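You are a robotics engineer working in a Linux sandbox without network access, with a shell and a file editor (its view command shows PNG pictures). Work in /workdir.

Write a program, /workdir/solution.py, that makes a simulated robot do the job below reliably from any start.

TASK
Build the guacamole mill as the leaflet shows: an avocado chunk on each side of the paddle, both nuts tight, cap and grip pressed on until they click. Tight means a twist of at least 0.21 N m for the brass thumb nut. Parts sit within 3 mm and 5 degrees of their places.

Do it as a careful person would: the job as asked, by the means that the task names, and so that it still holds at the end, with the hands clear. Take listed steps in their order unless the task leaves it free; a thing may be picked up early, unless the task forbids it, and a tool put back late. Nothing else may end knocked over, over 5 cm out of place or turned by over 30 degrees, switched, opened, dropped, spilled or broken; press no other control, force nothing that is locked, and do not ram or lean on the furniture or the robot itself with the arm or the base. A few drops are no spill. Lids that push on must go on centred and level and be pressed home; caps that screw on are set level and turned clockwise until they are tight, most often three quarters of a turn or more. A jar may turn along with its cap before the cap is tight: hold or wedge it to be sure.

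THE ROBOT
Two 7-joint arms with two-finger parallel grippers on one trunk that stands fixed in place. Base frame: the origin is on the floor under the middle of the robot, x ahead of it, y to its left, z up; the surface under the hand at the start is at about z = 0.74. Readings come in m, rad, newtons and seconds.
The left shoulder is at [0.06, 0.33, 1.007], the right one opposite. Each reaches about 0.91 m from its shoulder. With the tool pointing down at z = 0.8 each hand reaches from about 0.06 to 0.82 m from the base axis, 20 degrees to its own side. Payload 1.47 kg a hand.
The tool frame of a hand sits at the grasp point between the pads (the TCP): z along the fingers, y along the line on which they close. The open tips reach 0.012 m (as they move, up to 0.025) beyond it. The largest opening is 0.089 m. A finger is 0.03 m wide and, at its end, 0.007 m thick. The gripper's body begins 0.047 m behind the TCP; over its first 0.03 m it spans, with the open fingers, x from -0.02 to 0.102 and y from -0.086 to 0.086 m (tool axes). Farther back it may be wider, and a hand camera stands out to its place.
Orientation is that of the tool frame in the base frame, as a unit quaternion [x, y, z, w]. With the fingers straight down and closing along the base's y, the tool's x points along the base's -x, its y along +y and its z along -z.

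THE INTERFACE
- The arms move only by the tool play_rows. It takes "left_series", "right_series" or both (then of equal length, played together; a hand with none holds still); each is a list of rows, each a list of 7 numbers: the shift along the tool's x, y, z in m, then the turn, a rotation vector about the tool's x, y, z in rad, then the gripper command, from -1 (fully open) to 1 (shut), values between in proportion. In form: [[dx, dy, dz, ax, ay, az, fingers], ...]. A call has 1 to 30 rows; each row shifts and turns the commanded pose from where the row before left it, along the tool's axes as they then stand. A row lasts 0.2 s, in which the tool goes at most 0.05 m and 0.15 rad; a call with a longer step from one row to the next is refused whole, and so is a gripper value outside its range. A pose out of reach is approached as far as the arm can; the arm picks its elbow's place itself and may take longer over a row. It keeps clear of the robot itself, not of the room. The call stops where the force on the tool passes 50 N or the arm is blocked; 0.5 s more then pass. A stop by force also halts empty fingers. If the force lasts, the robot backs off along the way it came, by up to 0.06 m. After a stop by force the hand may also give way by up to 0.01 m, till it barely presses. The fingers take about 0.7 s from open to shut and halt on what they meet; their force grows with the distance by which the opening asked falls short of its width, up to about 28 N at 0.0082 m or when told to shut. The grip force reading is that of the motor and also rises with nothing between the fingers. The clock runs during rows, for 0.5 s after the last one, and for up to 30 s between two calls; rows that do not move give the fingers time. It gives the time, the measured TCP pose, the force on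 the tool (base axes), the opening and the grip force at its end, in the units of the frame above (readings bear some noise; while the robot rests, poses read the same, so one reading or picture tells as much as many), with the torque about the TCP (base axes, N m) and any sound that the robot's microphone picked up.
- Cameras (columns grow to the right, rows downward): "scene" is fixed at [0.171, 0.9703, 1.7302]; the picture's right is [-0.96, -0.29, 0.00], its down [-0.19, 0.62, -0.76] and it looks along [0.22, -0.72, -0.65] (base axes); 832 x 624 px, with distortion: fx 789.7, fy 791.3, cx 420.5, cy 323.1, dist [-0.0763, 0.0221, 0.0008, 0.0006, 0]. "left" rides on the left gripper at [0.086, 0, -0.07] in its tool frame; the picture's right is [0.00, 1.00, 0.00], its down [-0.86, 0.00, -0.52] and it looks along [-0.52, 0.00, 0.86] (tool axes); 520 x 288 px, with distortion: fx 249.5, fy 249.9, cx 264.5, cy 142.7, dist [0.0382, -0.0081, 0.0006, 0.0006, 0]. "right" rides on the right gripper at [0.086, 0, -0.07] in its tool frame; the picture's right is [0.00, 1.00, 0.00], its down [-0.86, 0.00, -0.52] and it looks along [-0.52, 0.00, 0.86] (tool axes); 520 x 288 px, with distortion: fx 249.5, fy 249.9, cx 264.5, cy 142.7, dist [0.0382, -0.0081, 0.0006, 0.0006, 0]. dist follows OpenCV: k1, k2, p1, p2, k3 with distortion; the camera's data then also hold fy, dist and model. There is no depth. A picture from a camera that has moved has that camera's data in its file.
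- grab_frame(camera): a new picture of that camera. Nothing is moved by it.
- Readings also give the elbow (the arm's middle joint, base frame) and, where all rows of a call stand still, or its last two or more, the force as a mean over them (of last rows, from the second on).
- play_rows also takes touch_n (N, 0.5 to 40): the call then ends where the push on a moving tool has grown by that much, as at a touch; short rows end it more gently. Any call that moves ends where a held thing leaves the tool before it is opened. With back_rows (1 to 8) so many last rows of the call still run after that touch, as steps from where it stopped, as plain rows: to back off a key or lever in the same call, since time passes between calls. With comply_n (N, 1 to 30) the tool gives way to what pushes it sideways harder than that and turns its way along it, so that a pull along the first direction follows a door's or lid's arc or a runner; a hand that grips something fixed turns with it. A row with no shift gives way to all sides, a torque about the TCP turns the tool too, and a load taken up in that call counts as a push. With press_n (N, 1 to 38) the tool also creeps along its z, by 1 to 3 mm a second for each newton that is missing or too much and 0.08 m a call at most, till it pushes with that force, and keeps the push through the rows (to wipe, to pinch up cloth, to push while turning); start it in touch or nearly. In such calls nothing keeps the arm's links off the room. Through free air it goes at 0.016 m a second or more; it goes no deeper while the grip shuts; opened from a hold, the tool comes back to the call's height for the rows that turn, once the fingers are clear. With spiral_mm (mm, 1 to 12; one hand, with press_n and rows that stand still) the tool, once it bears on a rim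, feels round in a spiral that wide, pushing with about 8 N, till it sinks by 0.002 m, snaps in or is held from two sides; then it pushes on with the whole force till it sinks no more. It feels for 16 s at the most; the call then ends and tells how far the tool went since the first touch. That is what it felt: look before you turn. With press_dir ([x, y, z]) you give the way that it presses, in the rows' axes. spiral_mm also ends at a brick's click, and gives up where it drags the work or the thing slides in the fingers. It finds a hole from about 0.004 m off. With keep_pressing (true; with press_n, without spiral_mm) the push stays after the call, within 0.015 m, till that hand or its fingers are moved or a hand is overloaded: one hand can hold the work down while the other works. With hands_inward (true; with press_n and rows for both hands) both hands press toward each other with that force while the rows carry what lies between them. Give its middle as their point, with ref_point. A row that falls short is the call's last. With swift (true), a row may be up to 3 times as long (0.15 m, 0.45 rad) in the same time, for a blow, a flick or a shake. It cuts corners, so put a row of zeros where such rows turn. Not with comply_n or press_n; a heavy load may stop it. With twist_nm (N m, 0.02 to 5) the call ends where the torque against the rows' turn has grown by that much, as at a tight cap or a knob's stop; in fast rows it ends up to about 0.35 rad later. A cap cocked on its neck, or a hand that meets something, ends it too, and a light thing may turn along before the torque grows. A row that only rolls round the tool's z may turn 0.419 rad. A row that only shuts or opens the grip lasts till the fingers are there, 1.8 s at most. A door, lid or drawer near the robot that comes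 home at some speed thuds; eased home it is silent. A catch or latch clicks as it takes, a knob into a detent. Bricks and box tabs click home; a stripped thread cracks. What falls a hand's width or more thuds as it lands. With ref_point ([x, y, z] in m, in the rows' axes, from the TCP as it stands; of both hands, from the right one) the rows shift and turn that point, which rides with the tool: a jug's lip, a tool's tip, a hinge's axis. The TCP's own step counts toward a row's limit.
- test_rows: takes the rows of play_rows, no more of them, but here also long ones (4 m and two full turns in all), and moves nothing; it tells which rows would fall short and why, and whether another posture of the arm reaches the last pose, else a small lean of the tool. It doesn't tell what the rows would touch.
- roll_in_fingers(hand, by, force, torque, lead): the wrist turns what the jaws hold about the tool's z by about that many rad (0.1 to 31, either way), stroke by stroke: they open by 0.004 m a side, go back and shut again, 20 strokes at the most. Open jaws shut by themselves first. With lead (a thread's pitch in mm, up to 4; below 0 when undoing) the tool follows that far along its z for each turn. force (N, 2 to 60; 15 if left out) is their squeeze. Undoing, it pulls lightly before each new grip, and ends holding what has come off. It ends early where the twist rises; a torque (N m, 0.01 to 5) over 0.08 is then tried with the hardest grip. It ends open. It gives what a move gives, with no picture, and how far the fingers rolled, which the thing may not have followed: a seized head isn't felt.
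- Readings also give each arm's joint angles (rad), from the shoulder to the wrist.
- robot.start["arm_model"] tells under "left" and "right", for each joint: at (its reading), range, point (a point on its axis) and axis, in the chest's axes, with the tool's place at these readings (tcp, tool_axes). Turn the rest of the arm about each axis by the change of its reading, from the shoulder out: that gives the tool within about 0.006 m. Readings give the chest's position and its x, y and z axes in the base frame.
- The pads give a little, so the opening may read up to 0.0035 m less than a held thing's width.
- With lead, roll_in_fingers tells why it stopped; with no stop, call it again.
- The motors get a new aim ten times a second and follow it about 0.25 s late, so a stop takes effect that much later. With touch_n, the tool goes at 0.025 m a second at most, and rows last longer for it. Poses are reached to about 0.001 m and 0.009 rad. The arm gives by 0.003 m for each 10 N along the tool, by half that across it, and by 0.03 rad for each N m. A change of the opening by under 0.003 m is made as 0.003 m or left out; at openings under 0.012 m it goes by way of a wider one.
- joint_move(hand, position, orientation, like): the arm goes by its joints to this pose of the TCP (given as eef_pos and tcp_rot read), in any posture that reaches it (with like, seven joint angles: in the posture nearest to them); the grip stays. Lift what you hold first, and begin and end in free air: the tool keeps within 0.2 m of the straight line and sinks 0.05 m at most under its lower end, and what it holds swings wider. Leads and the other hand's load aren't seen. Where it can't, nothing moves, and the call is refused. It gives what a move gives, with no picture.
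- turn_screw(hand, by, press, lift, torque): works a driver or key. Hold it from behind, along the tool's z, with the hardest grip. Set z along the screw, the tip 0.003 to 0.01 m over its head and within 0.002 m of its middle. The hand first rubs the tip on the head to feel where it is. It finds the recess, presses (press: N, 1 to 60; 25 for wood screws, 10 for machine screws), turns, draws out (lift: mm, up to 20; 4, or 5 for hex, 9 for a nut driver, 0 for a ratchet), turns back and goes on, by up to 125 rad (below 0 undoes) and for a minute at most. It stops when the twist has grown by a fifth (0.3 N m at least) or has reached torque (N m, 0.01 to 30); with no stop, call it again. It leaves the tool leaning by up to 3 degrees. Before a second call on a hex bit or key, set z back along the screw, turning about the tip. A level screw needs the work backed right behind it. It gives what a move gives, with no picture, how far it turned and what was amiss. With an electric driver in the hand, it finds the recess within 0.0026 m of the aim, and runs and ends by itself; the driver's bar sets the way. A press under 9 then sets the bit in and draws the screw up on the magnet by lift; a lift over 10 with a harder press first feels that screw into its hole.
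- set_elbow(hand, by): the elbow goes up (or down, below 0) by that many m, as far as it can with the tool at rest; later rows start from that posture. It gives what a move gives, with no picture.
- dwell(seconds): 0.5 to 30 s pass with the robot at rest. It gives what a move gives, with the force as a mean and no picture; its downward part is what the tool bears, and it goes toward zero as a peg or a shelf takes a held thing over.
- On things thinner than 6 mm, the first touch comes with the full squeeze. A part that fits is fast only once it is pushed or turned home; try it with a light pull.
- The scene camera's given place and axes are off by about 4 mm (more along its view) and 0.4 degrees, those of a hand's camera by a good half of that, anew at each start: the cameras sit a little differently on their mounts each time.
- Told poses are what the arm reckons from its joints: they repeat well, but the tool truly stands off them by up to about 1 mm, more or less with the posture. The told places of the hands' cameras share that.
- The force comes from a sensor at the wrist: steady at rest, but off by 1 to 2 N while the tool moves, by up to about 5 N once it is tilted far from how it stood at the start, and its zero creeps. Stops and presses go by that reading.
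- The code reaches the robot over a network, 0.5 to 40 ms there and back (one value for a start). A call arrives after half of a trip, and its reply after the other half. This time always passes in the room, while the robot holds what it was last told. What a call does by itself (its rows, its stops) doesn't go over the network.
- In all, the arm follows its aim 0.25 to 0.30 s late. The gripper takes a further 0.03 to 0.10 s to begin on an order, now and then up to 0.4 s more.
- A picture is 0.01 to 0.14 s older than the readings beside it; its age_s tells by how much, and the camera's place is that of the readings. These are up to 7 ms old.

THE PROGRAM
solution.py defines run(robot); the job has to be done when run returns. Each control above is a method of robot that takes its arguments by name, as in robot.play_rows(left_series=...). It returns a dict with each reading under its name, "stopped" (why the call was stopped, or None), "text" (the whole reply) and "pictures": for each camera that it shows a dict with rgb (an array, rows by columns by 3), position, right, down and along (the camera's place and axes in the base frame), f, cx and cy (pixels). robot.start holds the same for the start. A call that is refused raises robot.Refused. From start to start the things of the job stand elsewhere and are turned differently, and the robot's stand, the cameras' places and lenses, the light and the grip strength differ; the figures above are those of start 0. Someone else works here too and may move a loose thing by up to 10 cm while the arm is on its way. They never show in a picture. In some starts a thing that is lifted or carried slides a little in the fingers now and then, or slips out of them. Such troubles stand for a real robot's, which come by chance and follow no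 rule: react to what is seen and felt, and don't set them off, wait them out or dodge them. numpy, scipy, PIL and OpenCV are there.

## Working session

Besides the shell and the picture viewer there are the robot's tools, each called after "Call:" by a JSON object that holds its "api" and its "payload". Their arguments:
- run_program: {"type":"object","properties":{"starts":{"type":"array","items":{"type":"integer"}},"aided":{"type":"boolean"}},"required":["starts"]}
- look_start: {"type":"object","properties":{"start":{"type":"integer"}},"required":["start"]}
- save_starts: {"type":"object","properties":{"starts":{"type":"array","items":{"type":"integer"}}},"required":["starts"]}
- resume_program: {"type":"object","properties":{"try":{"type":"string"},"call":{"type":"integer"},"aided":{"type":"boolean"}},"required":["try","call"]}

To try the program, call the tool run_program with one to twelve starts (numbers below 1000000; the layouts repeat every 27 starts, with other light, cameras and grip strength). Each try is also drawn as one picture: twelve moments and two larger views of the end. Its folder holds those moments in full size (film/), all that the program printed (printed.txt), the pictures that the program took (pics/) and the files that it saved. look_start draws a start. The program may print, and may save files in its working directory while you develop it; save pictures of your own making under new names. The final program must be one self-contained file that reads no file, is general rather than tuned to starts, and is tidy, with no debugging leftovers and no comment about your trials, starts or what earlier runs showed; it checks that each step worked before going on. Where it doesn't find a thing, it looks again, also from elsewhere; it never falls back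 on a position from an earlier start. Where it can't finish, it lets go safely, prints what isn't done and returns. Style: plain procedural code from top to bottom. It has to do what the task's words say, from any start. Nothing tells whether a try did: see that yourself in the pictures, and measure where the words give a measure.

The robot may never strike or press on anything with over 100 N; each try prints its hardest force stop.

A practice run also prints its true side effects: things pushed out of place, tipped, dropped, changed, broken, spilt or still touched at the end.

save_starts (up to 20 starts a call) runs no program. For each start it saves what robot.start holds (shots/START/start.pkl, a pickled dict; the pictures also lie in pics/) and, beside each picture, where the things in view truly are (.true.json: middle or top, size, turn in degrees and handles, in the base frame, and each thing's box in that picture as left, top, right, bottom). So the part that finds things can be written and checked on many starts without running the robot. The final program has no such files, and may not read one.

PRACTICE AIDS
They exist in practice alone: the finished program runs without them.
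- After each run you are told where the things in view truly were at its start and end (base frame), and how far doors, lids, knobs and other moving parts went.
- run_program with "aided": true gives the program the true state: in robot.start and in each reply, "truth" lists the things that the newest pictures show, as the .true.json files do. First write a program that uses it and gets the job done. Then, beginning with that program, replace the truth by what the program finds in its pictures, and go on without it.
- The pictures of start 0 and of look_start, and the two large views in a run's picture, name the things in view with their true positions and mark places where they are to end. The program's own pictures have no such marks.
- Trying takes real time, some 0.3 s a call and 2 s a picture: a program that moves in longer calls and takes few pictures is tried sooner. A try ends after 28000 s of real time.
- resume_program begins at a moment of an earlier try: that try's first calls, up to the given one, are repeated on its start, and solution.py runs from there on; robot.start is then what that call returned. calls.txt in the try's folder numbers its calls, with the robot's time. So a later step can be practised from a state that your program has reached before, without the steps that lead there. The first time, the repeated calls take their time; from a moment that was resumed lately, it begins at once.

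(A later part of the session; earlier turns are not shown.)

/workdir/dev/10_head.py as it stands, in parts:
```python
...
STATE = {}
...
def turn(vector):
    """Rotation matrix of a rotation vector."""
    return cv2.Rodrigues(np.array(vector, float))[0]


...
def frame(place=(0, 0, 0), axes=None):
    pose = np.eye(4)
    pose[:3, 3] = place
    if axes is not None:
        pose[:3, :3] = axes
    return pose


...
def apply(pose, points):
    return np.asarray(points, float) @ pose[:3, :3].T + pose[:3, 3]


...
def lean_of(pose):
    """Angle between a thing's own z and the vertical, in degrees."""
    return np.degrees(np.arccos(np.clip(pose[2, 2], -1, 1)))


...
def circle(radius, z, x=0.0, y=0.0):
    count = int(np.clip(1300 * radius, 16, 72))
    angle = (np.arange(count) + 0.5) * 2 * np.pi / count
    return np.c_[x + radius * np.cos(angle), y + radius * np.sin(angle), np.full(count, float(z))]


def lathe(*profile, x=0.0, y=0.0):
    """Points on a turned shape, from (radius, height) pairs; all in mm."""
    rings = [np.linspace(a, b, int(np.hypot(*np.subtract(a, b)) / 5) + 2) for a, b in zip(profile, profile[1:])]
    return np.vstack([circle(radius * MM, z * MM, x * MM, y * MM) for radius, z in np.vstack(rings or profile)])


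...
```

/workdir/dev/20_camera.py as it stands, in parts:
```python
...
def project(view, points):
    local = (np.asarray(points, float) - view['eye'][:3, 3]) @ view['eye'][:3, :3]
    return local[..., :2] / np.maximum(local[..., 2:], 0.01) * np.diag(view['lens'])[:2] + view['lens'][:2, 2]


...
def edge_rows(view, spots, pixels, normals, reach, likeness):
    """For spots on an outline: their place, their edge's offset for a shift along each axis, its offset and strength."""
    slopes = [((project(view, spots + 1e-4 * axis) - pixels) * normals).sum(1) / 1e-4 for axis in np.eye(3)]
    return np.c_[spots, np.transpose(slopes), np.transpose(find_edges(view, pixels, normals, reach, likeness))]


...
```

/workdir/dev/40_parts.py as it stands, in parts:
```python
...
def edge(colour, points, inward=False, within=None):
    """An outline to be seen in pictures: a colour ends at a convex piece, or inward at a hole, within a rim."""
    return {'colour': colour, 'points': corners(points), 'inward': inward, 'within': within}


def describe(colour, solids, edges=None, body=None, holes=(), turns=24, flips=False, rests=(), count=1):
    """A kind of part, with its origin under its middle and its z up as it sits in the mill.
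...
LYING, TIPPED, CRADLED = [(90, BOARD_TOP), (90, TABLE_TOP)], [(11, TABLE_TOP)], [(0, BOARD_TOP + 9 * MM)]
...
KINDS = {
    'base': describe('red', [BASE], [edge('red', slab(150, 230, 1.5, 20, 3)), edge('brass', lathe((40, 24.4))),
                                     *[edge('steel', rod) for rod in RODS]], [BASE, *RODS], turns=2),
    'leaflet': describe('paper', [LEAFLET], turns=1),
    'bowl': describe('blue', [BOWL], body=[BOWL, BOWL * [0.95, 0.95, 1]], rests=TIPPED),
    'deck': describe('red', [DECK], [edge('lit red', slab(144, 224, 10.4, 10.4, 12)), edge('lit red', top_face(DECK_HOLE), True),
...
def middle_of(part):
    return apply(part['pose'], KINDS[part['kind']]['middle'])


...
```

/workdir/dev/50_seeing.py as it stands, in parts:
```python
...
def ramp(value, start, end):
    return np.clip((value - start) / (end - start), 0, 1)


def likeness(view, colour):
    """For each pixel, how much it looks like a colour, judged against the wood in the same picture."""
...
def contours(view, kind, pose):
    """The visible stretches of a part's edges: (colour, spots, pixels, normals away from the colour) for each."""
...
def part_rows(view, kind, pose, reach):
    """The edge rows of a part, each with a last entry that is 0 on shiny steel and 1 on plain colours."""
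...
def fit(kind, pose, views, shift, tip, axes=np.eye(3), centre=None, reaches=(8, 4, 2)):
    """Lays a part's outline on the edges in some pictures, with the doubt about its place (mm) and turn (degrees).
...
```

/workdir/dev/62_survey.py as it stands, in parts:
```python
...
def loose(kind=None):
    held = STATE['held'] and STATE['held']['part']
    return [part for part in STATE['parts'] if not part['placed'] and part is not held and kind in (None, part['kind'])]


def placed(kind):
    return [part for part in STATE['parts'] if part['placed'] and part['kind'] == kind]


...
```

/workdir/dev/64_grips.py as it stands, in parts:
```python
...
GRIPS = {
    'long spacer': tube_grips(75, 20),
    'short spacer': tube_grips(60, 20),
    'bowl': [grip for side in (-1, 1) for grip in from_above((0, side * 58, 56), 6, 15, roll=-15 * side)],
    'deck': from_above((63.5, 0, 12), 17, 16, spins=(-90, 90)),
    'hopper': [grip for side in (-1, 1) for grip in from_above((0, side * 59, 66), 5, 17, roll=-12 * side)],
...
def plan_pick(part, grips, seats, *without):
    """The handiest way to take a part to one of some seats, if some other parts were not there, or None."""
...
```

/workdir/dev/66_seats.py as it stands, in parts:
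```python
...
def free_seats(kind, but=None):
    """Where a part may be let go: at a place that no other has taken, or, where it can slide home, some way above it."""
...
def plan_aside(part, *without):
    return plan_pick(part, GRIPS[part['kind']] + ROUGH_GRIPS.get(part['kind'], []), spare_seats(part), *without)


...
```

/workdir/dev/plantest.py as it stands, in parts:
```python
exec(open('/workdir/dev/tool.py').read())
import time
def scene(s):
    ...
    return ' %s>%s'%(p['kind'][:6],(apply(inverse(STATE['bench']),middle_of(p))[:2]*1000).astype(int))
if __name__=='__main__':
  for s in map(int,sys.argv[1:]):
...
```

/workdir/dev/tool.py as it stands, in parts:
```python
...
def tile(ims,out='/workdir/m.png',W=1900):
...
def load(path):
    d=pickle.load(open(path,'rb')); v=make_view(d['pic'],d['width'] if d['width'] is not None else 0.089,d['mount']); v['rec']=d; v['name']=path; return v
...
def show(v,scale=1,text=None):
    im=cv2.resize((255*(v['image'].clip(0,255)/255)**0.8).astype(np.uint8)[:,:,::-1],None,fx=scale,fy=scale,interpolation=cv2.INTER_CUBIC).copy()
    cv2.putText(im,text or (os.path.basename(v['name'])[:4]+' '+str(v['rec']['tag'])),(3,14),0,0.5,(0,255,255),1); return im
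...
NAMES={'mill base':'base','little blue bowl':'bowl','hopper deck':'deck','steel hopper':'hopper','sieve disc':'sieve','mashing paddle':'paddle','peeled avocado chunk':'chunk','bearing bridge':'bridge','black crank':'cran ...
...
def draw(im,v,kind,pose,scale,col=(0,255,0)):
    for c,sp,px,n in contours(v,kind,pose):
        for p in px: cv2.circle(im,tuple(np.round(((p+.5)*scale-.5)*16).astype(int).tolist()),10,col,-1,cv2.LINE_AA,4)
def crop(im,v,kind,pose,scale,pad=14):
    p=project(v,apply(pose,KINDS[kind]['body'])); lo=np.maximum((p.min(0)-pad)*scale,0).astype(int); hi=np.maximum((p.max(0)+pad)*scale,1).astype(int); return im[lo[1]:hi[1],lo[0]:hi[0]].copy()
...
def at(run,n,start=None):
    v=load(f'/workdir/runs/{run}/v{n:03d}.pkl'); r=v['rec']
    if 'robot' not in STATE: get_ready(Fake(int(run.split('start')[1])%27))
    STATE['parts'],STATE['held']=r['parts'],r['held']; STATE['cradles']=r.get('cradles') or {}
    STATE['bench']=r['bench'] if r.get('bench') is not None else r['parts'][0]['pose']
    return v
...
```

View /workdir/m.png

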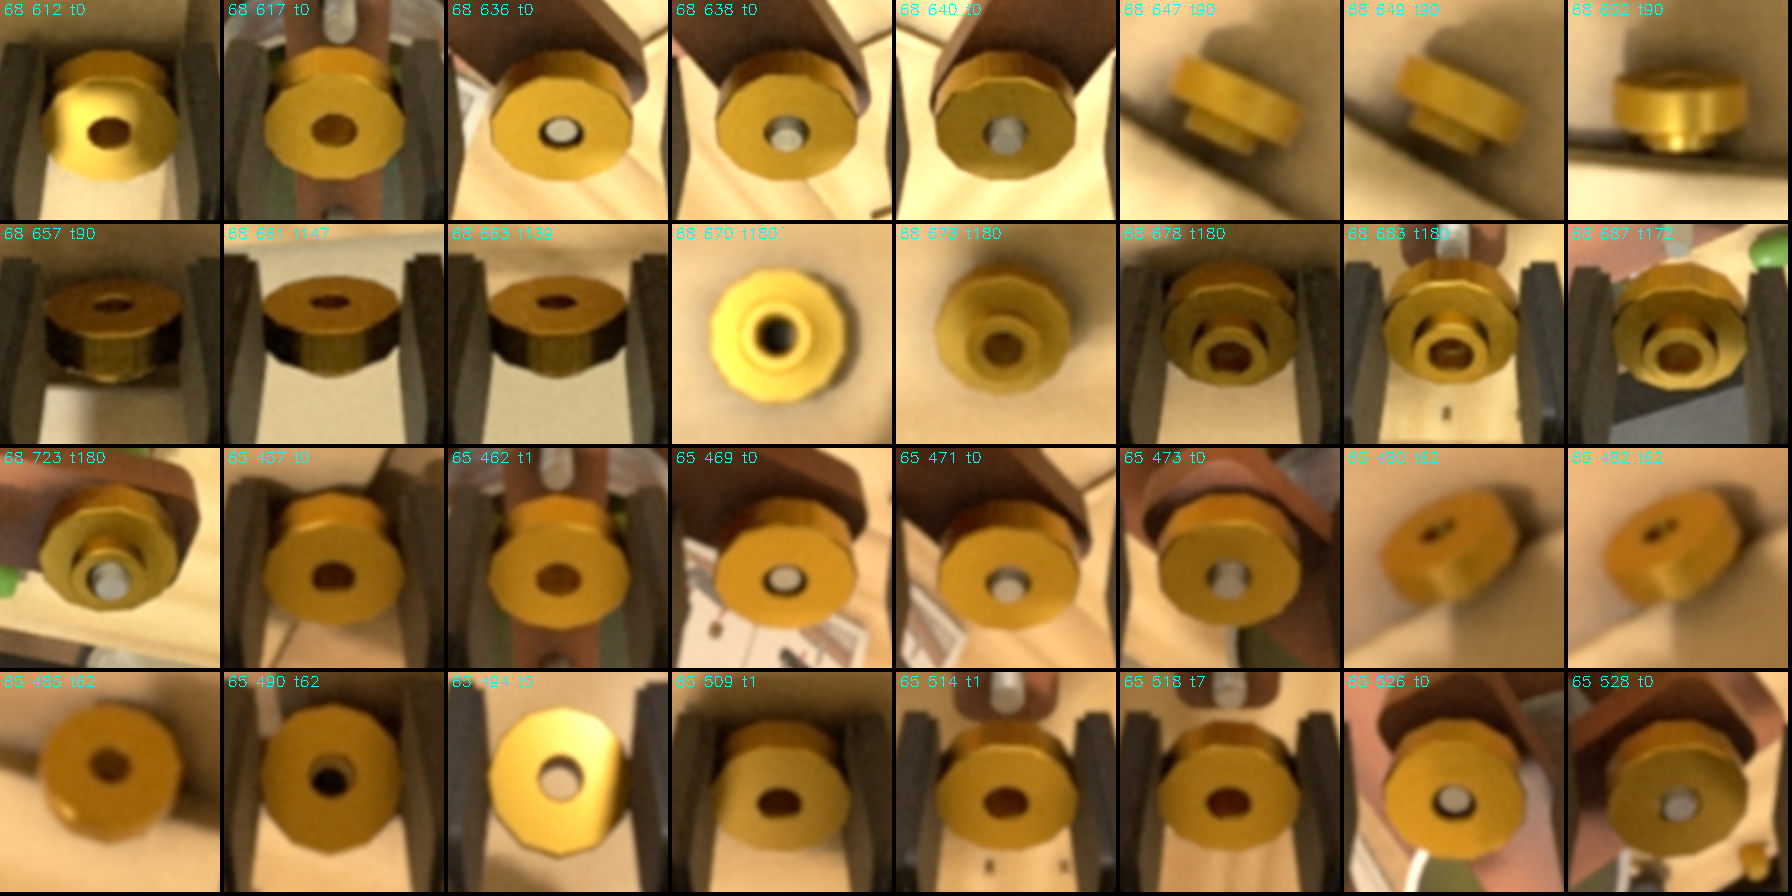

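```bash
cd /workdir; cat > /tmp/r6.py <<'E'
exec(open('/workdir/dev/tool.py').read())
from scipy.optimize import minimize
seen={}
for f in glob.glob('/workdir/runs/0[12]*/v*.pkl')[::7]:
    for t in pickle.load(open(f,'rb'))['truth'] or []:
        seen.setdefault(t['name'],set()).add(tuple(t['size']))
for k,s in seen.items():
    if k in NAMES and NAMES[k] in('grip','cap','nut','crank','chunk'): print(k,s)
def get(run,n,kind,flip=False,true=None):
    v=at(run,n); H=STATE['held']
    if H and H['part']['kind']==kind: pose=v['tool']@H['pose']
    else: pose=min([p for p in STATE['parts'] if p['kind']==kind and not p['placed']],key=lambda p:np.linalg.norm(middle_of(p)-v['eye'][:3,3]))['pose']
    if flip: pose=pose@frame(Z*KINDS[kind]['height'],turn(X*np.pi))
    return [v,pose]
def loss(kind,data,refit):
    tot=0
    for d in data:
        if refit: d[1]=fit(kind,d[1],[d[0]],(2,2,2),(6,6,6),reaches=(4,2))[0]
        r=part_rows(d[0],kind,d[1],2); o=r[:,6]-np.average(r[:,6],weights=r[:,7]+1e-6)*0.5
        tot+=np.mean(r[:,7]*np.minimum(o**2,2.25)+(1-r[:,7])*1.5)
    return tot/len(data)
def mkgrip(p): KINDS['grip']=describe('green',[lathe((p[0],0),(p[1],p[2]),(13,p[3]),(13,p[4]),(p[5],p[6]))],rests=LYING)
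def mknut(p):
    head,col=lathe((p[0],p[1]),(p[0],14)),lathe((p[2],0),(p[2],p[1]))
    KINDS['nut']=describe('brass',[head,col],[edge('brass',head),edge('brass',col),edge('dark',lathe((p[3],14))),],count=2)
G=[get('023_start65',n,'grip',True) for n in (292,729,733,744,764,769,773)]+[get('021_start6',n,'grip') for n in (613,616,621,626,628)]
N=[get('023_start68',n,'nut') for n in (612,617,647,678,683)]+[get('023_start65',n,'nut') for n in (457,462,480,485,490,494,509,514)]
for i in (2,3,4): N[i][1]=N[i][1]@frame(Z*.014,turn(X*np.pi))
ims=[]
for kind,mk,data,p in (('grip',mkgrip,G,[9,11.7,6,22,29,8,35]),('nut',mknut,N,[14.7,5,8,4.6])):
    p=np.array(p,float)
    for it in range(5):
        mk(p); l=loss(kind,data,True); l=loss(kind,data,True)
        for i in range(len(p)):
            c=[]
            for d in (-1,-.4,0,.4,1):
                q=p.copy(); q[i]+=d*(3 if kind=='grip' and i in(2,3) else 1 if kind=='grip' else .6); mk(q); c.append((loss(kind,data,False),q[i]))
            p[i]=min(c)[1]
        print(kind,round(l,3),p)
    mk(p)
    for v,pose in data:
        pose,sh=fit(kind,pose,[v],(2,2,2),(6,6,6),reaches=(4,2)); v['image']=v['image']*1.3
        im=show(v,3); draw(im,v,kind,pose,3); c=crop(im,v,kind,pose,3,8); cv2.putText(c,'%.2f'%sh,(3,14),0,0.5,(255,255,0),1); ims.append(c)
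tile(ims,W=1500)
E
python3 /tmp/r6.py
```

```text
Traceback (most recent call last):
  File "/tmp/r6.py", line 6, in <module>
    seen.setdefault(t['name'],set()).add(tuple(t['size']))
                                               ~^^^^^^^^
KeyError: 'size'
```

View /workdir/m.png

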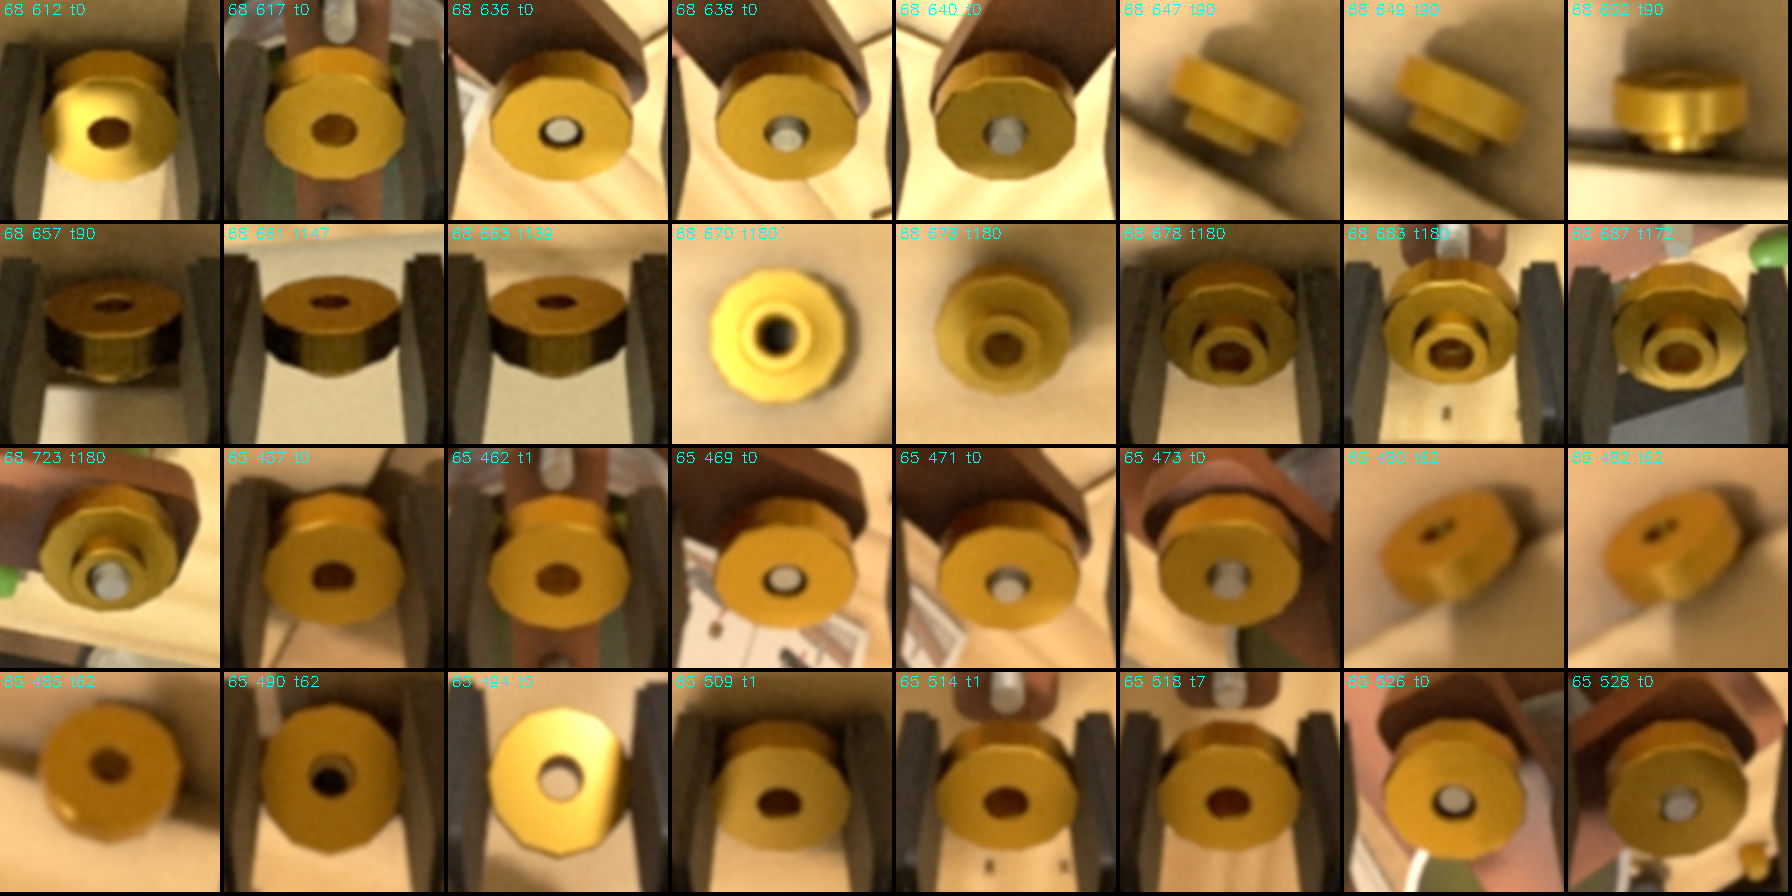

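```bash
cd /workdir; sed -i "s/tuple(t\['size'\])/tuple(t.get('size',()))/" /tmp/r6.py; python3 /tmp/r6.py
```

```text
peeled avocado chunk {(0.042, 0.029, 0.029)}
black crank {(0.088, 0.024, 0.032)}
brass thumb nut {(0.03, 0.03, 0.014)}
brass shaft cap {(0.019, 0.019, 0.018)}
green crank grip {(0.026, 0.026, 0.035)}
grip 0.385 [ 9.  11.7  6.  20.8 29.   8.  35. ]
grip 0.39 [ 9.  11.7  6.  19.6 29.   8.  35. ]
grip 0.389 [ 9.  11.7  6.  20.8 29.   8.  35. ]
grip 0.378 [ 9.  11.7  6.  20.8 29.   8.  35. ]
grip 0.389 [ 9.  11.7  6.  19.6 29.   8.  35. ]
nut 0.558 [14.7   5.24  8.    4.6 ]
nut 0.557 [14.7  5.   8.6  4.6]
nut 0.545 [14.7  5.   8.6  4.6]
nut 0.545 [14.7  5.   8.6  4.6]
nut 0.552 [14.7   4.76  8.84  4.6 ]
```

View /workdir/m.png

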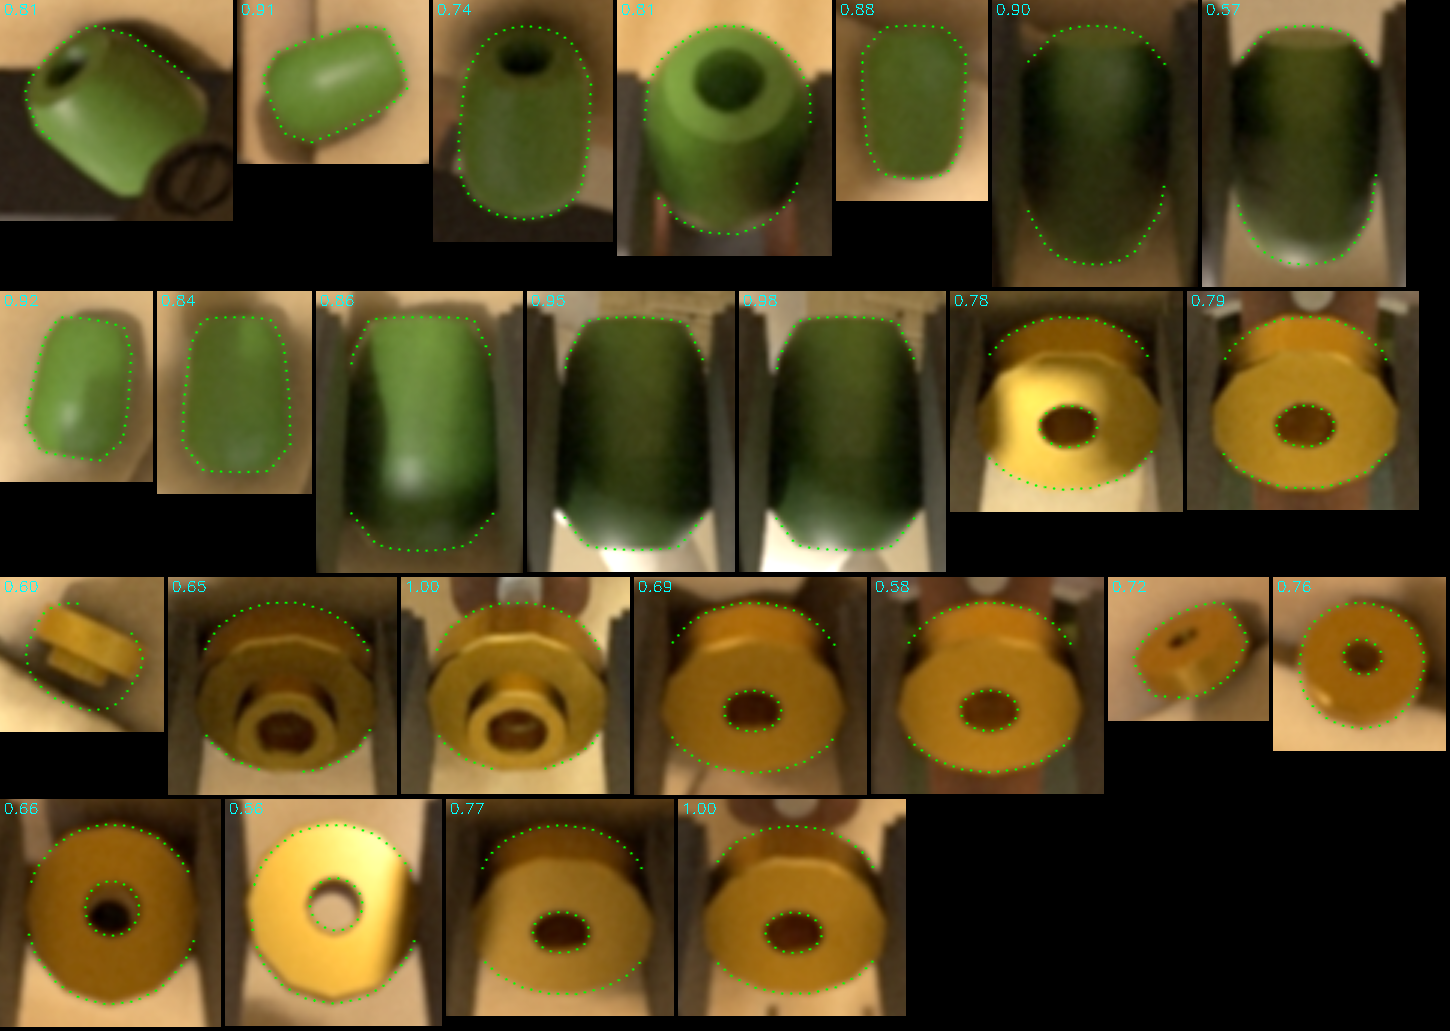

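```bash
cd /workdir; cat > /tmp/r7.py <<'E'
exec(open('/workdir/dev/tool.py').read())
def centre(kind,pose):
    b=KINDS[kind]['body']; return apply(pose,(b.min(0)+b.max(0))/2)
for run in ('020_start6','021_start6','022_start6','023_start57','023_start65','023_start68'):
  for f in sorted(glob.glob(f'/workdir/runs/{run}/v*.pkl')):
    d=pickle.load(open(f,'rb')); H=d['held']
    if not H or not d['truth'] or d['hand']!=H['hand'] or 'place' not in H['seat'] or H['part']['kind'] not in('crank','bridge','cap','paddle'): continue
    v=at(run,int(f[-7:-4])); k=H['part']['kind']; pose=v['tool']@H['pose']
    if pose[2,3]<0.9: continue
    T={NAMES[t['name']]:t for t in d['truth'] if t['name'] in NAMES}
    if k not in T: continue
    g=(placed('bridge') or placed('deck'))[0]
    e=(centre(k,pose)-T[k]['centre'])*1000; eg=(centre(g['kind'],g['pose'])-T[g['kind']]['centre'])*1000 if g['kind'] in T else None
    print(run[:3],run[-2:],f[-7:-4],k,H['hand'][0],'held err',e.round(1),'in tool',(e@v['tool'][:3,:3]).round(1),'guide err',None if eg is None else eg.round(1),'toolx',v['tool'][:3,0].round(1))
E
python3 /tmp/r7.py
cat > /tmp/r8.py <<'E'
exec(open('/workdir/dev/plantest.py').read().split("if __name__")[0])
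import cProfile,pstats
scene(14)
def job():
    for kind in ('long spacer','paddle','nut'):
        STATE['parts']=[p for p in STATE['parts'] if p['kind']!='leaflet' or 1]
        p=sorted(loose(kind),key=lambda p:-lean_of(p['pose']))[0]
        t=time.time()
        if kind=='long spacer': plan_pick(p,GRIPS[kind],free_seats(kind))
        else: plan_aside(p)
        print(kind,time.time()-t)
cProfile.run('job()','/tmp/prof'); pstats.Stats('/tmp/prof').sort_stats('cumtime').print_stats(14)
E
python3 /tmp/r8.py | cut -c1-150
```

```text
long spacer 4.052862644195557
paddle 3.293548107147217
nut 2.893888473510742
Fri Dec 25 01:49:31 2026    /tmp/prof

         5364140 function calls (5362682 primitive calls) in 10.241 seconds

   Ordered by: cumulative time
   List reduced from 246 to 14 due to restriction <14>

   ncalls  tottime  percall  cumtime  percall filename:lineno(function)
        1    0.000    0.000   10.241   10.241 {built-in method builtins.exec}
        1    0.000    0.000   10.241   10.241 <string>:1(<module>)
        1    0.000    0.000   10.241   10.241 /tmp/r8.py:4(job)
      213    0.043    0.000   10.055    0.047 /workdir/dev/60_routes.py:64(judge)
        3    0.012    0.004    9.195    3.065 /workdir/dev/64_grips.py:83(plan_pick)
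        2    0.001    0.000    6.187    3.094 /workdir/dev/66_seats.py:100(plan_aside)
      430    0.732    0.002    5.148    0.012 /workdir/dev/30_arms.py:45(postures)
       15    0.003    0.000    3.577    0.238 /workdir/dev/64_grips.py:71(best_seat)
     2396    1.286    0.001    3.303    0.001 /workdir/dev/60_routes.py:29(gap_to)
    10439    1.230    0.000    2.524    0.000 /workdir/dev/30_arms.py:29(arm_frames)
   154977    1.772    0.000    1.772    0.000 {method 'reduce' of 'numpy.ufunc' objects}
      213    0.869    0.004    1.263    0.006 /workdir/dev/60_routes.py:56(arm_gaps)
        2    0.073    0.037    1.044    0.522 /workdir/dev/66_seats.py:69(spare_seats)
       18    0.001    0.000    0.927    0.052 /workdir/dev/66_seats.py:61(pick_cost)

Traceback (most recent call last):
  File "/tmp/r7.py", line 7, in <module>
    if not H or not d['truth'] or d['hand']!=H['hand'] or 'place' not in H['seat'] or H['part']['kind'] not in('crank','bridge','cap','paddle'): continue
                                                                         ~^^^^^^^^
KeyError: 'seat'
```

```bash
cd /workdir; sed -i "s/'place' not in H\['seat'\]/'place' not in H.get('seat',{'place':1})/" /tmp/r7.py; python3 /tmp/r7.py
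```

```text
021 t6 570 crank r held err [-0.3  0.9 -0.7] in tool [ 0.9 -0.3  0.7] guide err [ 0.3  2.2 -0. ] toolx [ 0.  1. -0.]
021 t6 594 cap r held err [0.3 0.2 0.5] in tool [ 0.4 -0.  -0.5] guide err [ 0.5  2.2 -0. ] toolx [ 0.9  0.5 -0. ]
021 t6 600 cap r held err [0.2 0.4 0.8] in tool [ 0.4 -0.2 -0.8] guide err [ 0.5  2.2 -0. ] toolx [ 0.9  0.5 -0. ]
021 t6 602 cap r held err [0.1 0.3 0.2] in tool [ 0.2 -0.2 -0.2] guide err [ 0.5  2.2 -0. ] toolx [0.9 0.5 0. ]
021 t6 604 cap r held err [ 0.4  0.3 -2.5] in tool [ 0.5 -0.   2.5] guide err [ 0.5  2.2 -0. ] toolx [0.9 0.5 0. ]
021 t6 606 cap r held err [ 0.6  0.6 -2.7] in tool [ 0.8 -0.2  2.7] guide err [ 0.5  2.2 -0. ] toolx [0.9 0.5 0. ]
023 57 228 paddle r held err [ 0.4 -0.8 -1.5] in tool [0.4 0.8 1.5] guide err [ 1.  -1.   0.1] toolx [ 1. -0.  0.]
023 65 242 paddle r held err [-0.8  0.3  0.2] in tool [-0.7 -0.5 -0.2] guide err [0.2 0.3 0.3] toolx [1.  0.3 0. ]
023 65 425 bridge l held err [-0.4  0.2  0.5] in tool [-0.2  0.4 -0.5] guide err [-0.4  0.8  0.4] toolx [-0. -1.  0.]
023 65 551 crank r held err [-0.4  1.  -0.3] in tool [ 1.  -0.4  0.3] guide err [ 0.4 -0.3  0.2] toolx [-0.  1. -0.]
023 65 638 crank r held err [-0.4  1.4  0. ] in tool [ 1.4 -0.4 -0.1] guide err [ 0.4 -0.3  0.2] toolx [-0.  1. -0.]
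023 65 641 crank r held err [-0.6  0.9  0.5] in tool [ 0.9 -0.6 -0.5] guide err [ 0.4 -0.3  0.2] toolx [-0.  1. -0.]
023 65 667 crank r held err [-0.7  1.6 -0.7] in tool [-1.6  0.7  0.7] guide err [ 0.6 -0.4  0.2] toolx [ 0. -1. -0.]
023 68 220 paddle r held err [-0.6 -0.2  0.1] in tool [-0.6  0.2 -0.1] guide err [-0.8  0.7  0.1] toolx [1. 0. 0.]
023 68 457 bridge r held err [-0.   2.6  2.1] in tool [ 2.6 -0.  -2.1] guide err [-0.8  0.2  0.2] toolx [ 0.  1. -0.]
023 68 544 bridge r held err [-0.6  2.3  1.1] in tool [ 2.2 -0.6 -1.2] guide err [-0.8  0.2  0.2] toolx [-0.   1.  -0.1]
023 68 547 bridge r held err [-0.4  2.7  1.8] in tool [ 2.6 -0.4 -2. ] guide err [-0.8  0.2  0.2] toolx [-0.   1.  -0.1]
023 68 572 bridge r held err [-0.4  1.6  1.4] in tool [ 1.6 -0.4 -1.4] guide err [-1.3  0.1  0.2] toolx [-0.  1. -0.]
```

```bash
cd /workdir; cat > /tmp/r9.py <<'E'
exec(open('/workdir/dev/tool.py').read())
ims=[]
for run,n in (('023_start65',545),('023_start65',551),('023_start65',638),('023_start65',667)):
    v=at(run,n); H=STATE['held']; pose=v['tool']@H['pose']; v['image']=v['image']*1.6
    p=project(v,apply(pose,[0,0,.012])); im=show(v,7); d=im.copy(); draw(d,v,'crank',pose,7)
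    x,y=(p*7).astype(int); w=np.s_[max(y-330,0):y+200,x-220:x+220]; ims+=[im[w],d[w]]
for run,n in (('023_start65',535),('023_start65',653),('023_start65',701),('023_start65',727)):
    v=at(run,n); b=placed('bridge')[0]['pose']; p=project(v,apply(b,[0,-.0,.035])); im=show(v,7)
    for z,r in ((.035,.005),(.057,.0024)):
        for q in project(v,apply(b,circle(r,z))): cv2.circle(im,tuple(((q+.5)*7).astype(int).tolist()),1,(0,0,255),-1)
    x,y=(p*7).astype(int); ims.append(im[y-200:y+200,x-220:x+220])
tile(ims,W=1800)
E
python3 /tmp/r9.py
```

```text
(no output)
```

View /workdir/m.png

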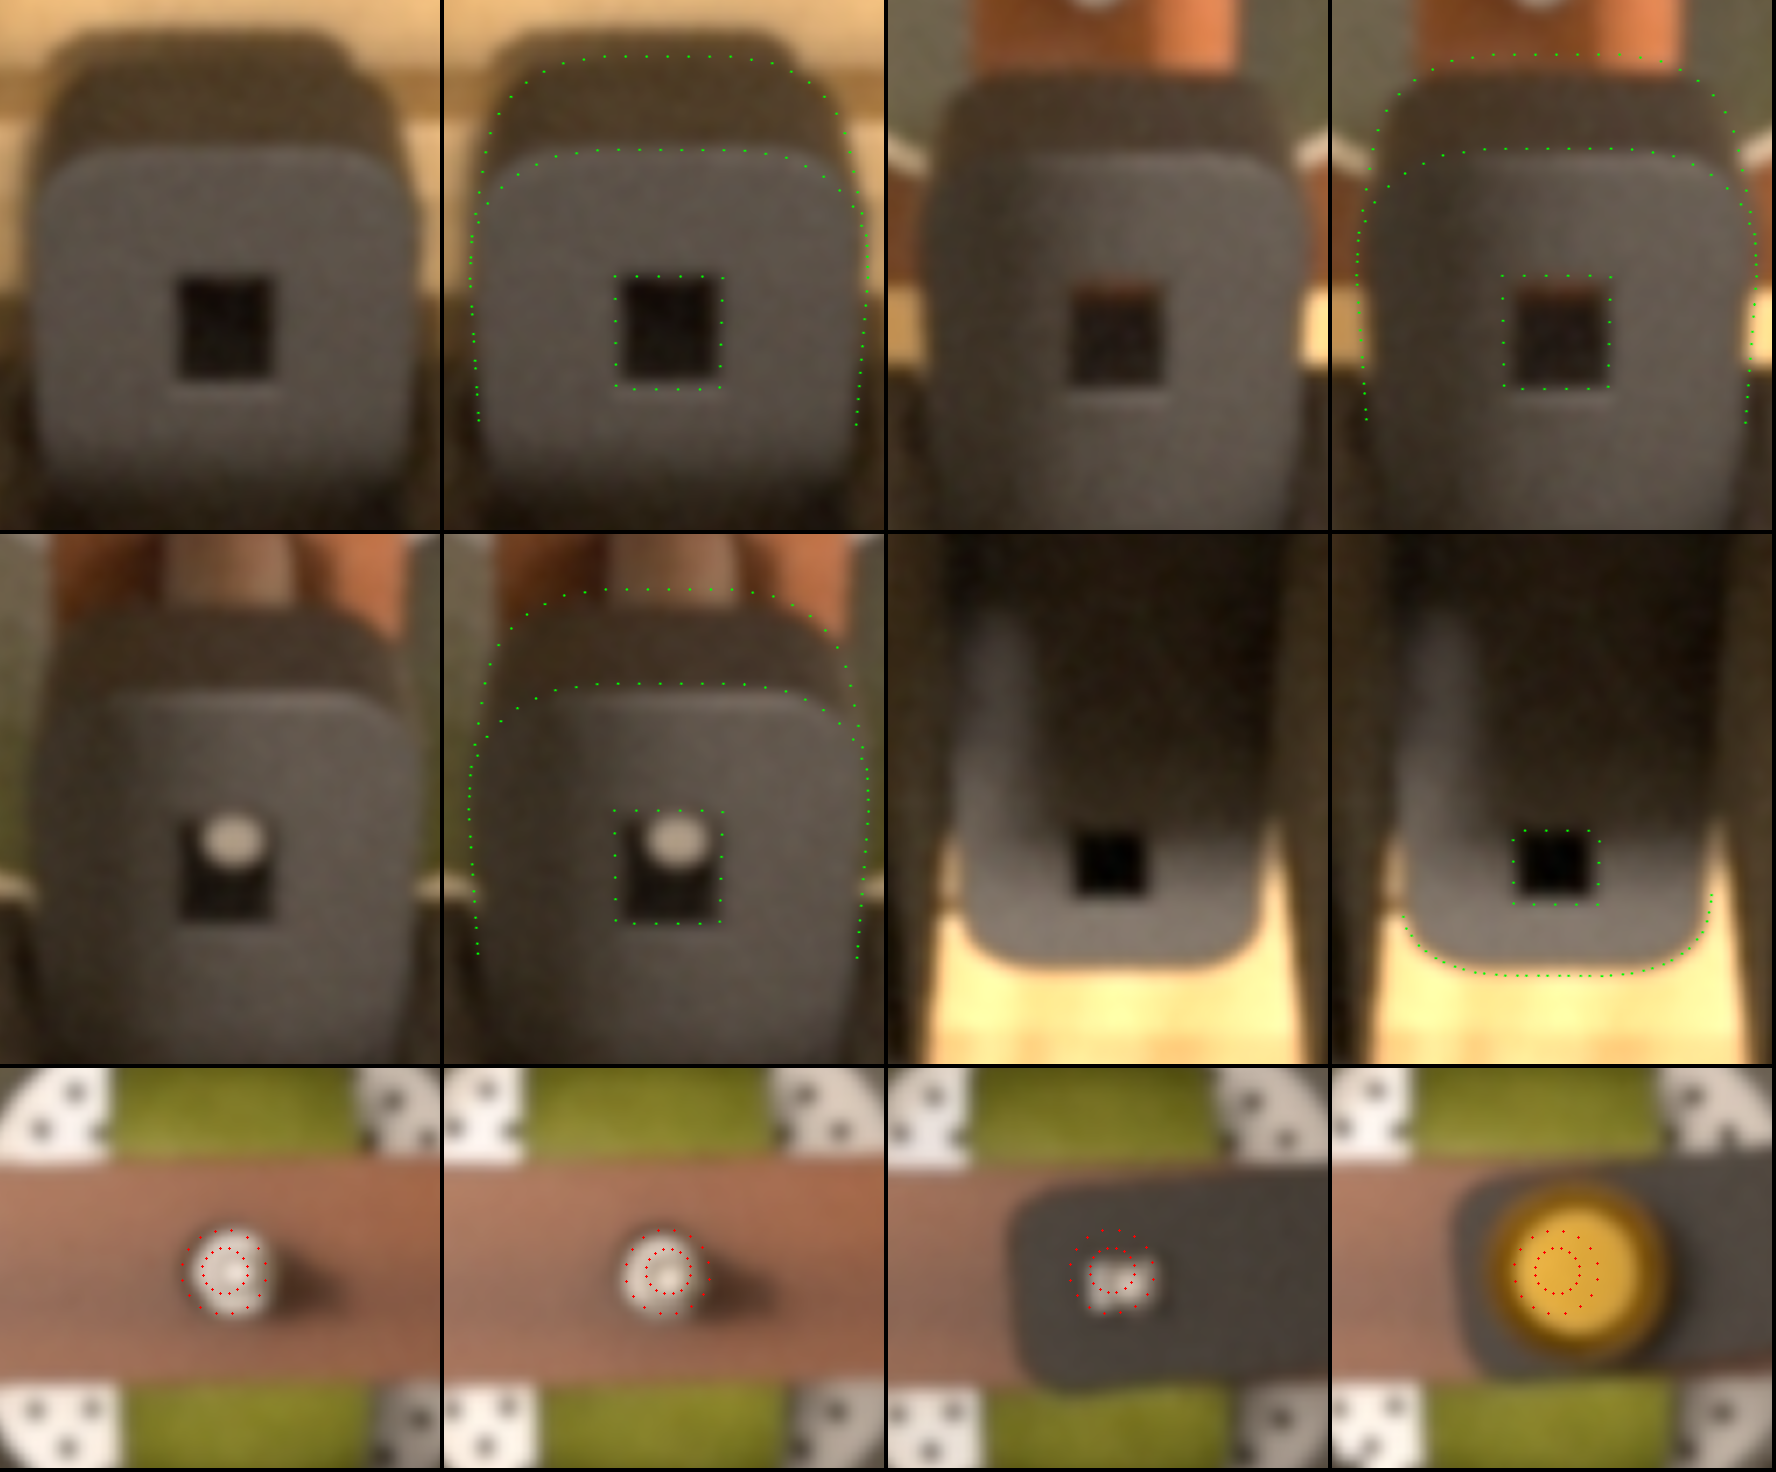

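```bash
cd /workdir; cat > /tmp/r10.py <<'E'
exec(open('/workdir/dev/tool.py').read())
def diag(v,kind,pose,sc=4,reach=4):
    im=show({**v,'image':v['image']*1.4},sc)
    for colour,sp,px,n in contours(v,kind,pose):
        r=edge_rows(v,sp,px,n,reach,likeness(v,colour)); st=ramp(r[:,7],0.05,0.4)
        for p,nn,o,s in zip(px,n,r[:,6],st):
            q=p+nn*o; cv2.circle(im,tuple(((p+.5)*sc).astype(int).tolist()),1,(255,255,255),-1); cv2.circle(im,tuple(((q+.5)*sc).astype(int).tolist()),2,(0,int(255*s),int(255*(1-s))),-1)
    return crop(im,v,kind,pose,sc,10)
if __name__=='__main__':
  ims=[]
  for run,n in (('023_start65',545),('023_start65',551),('023_start65',667),('021_start6',570)):
    v=at(run,n); H=STATE['held']; pose=v['tool']@H['pose']; ims.append(diag(v,'crank',pose))
  tile(ims,W=1800)
E
python3 /tmp/r10.py
```

```text
(no output)
```

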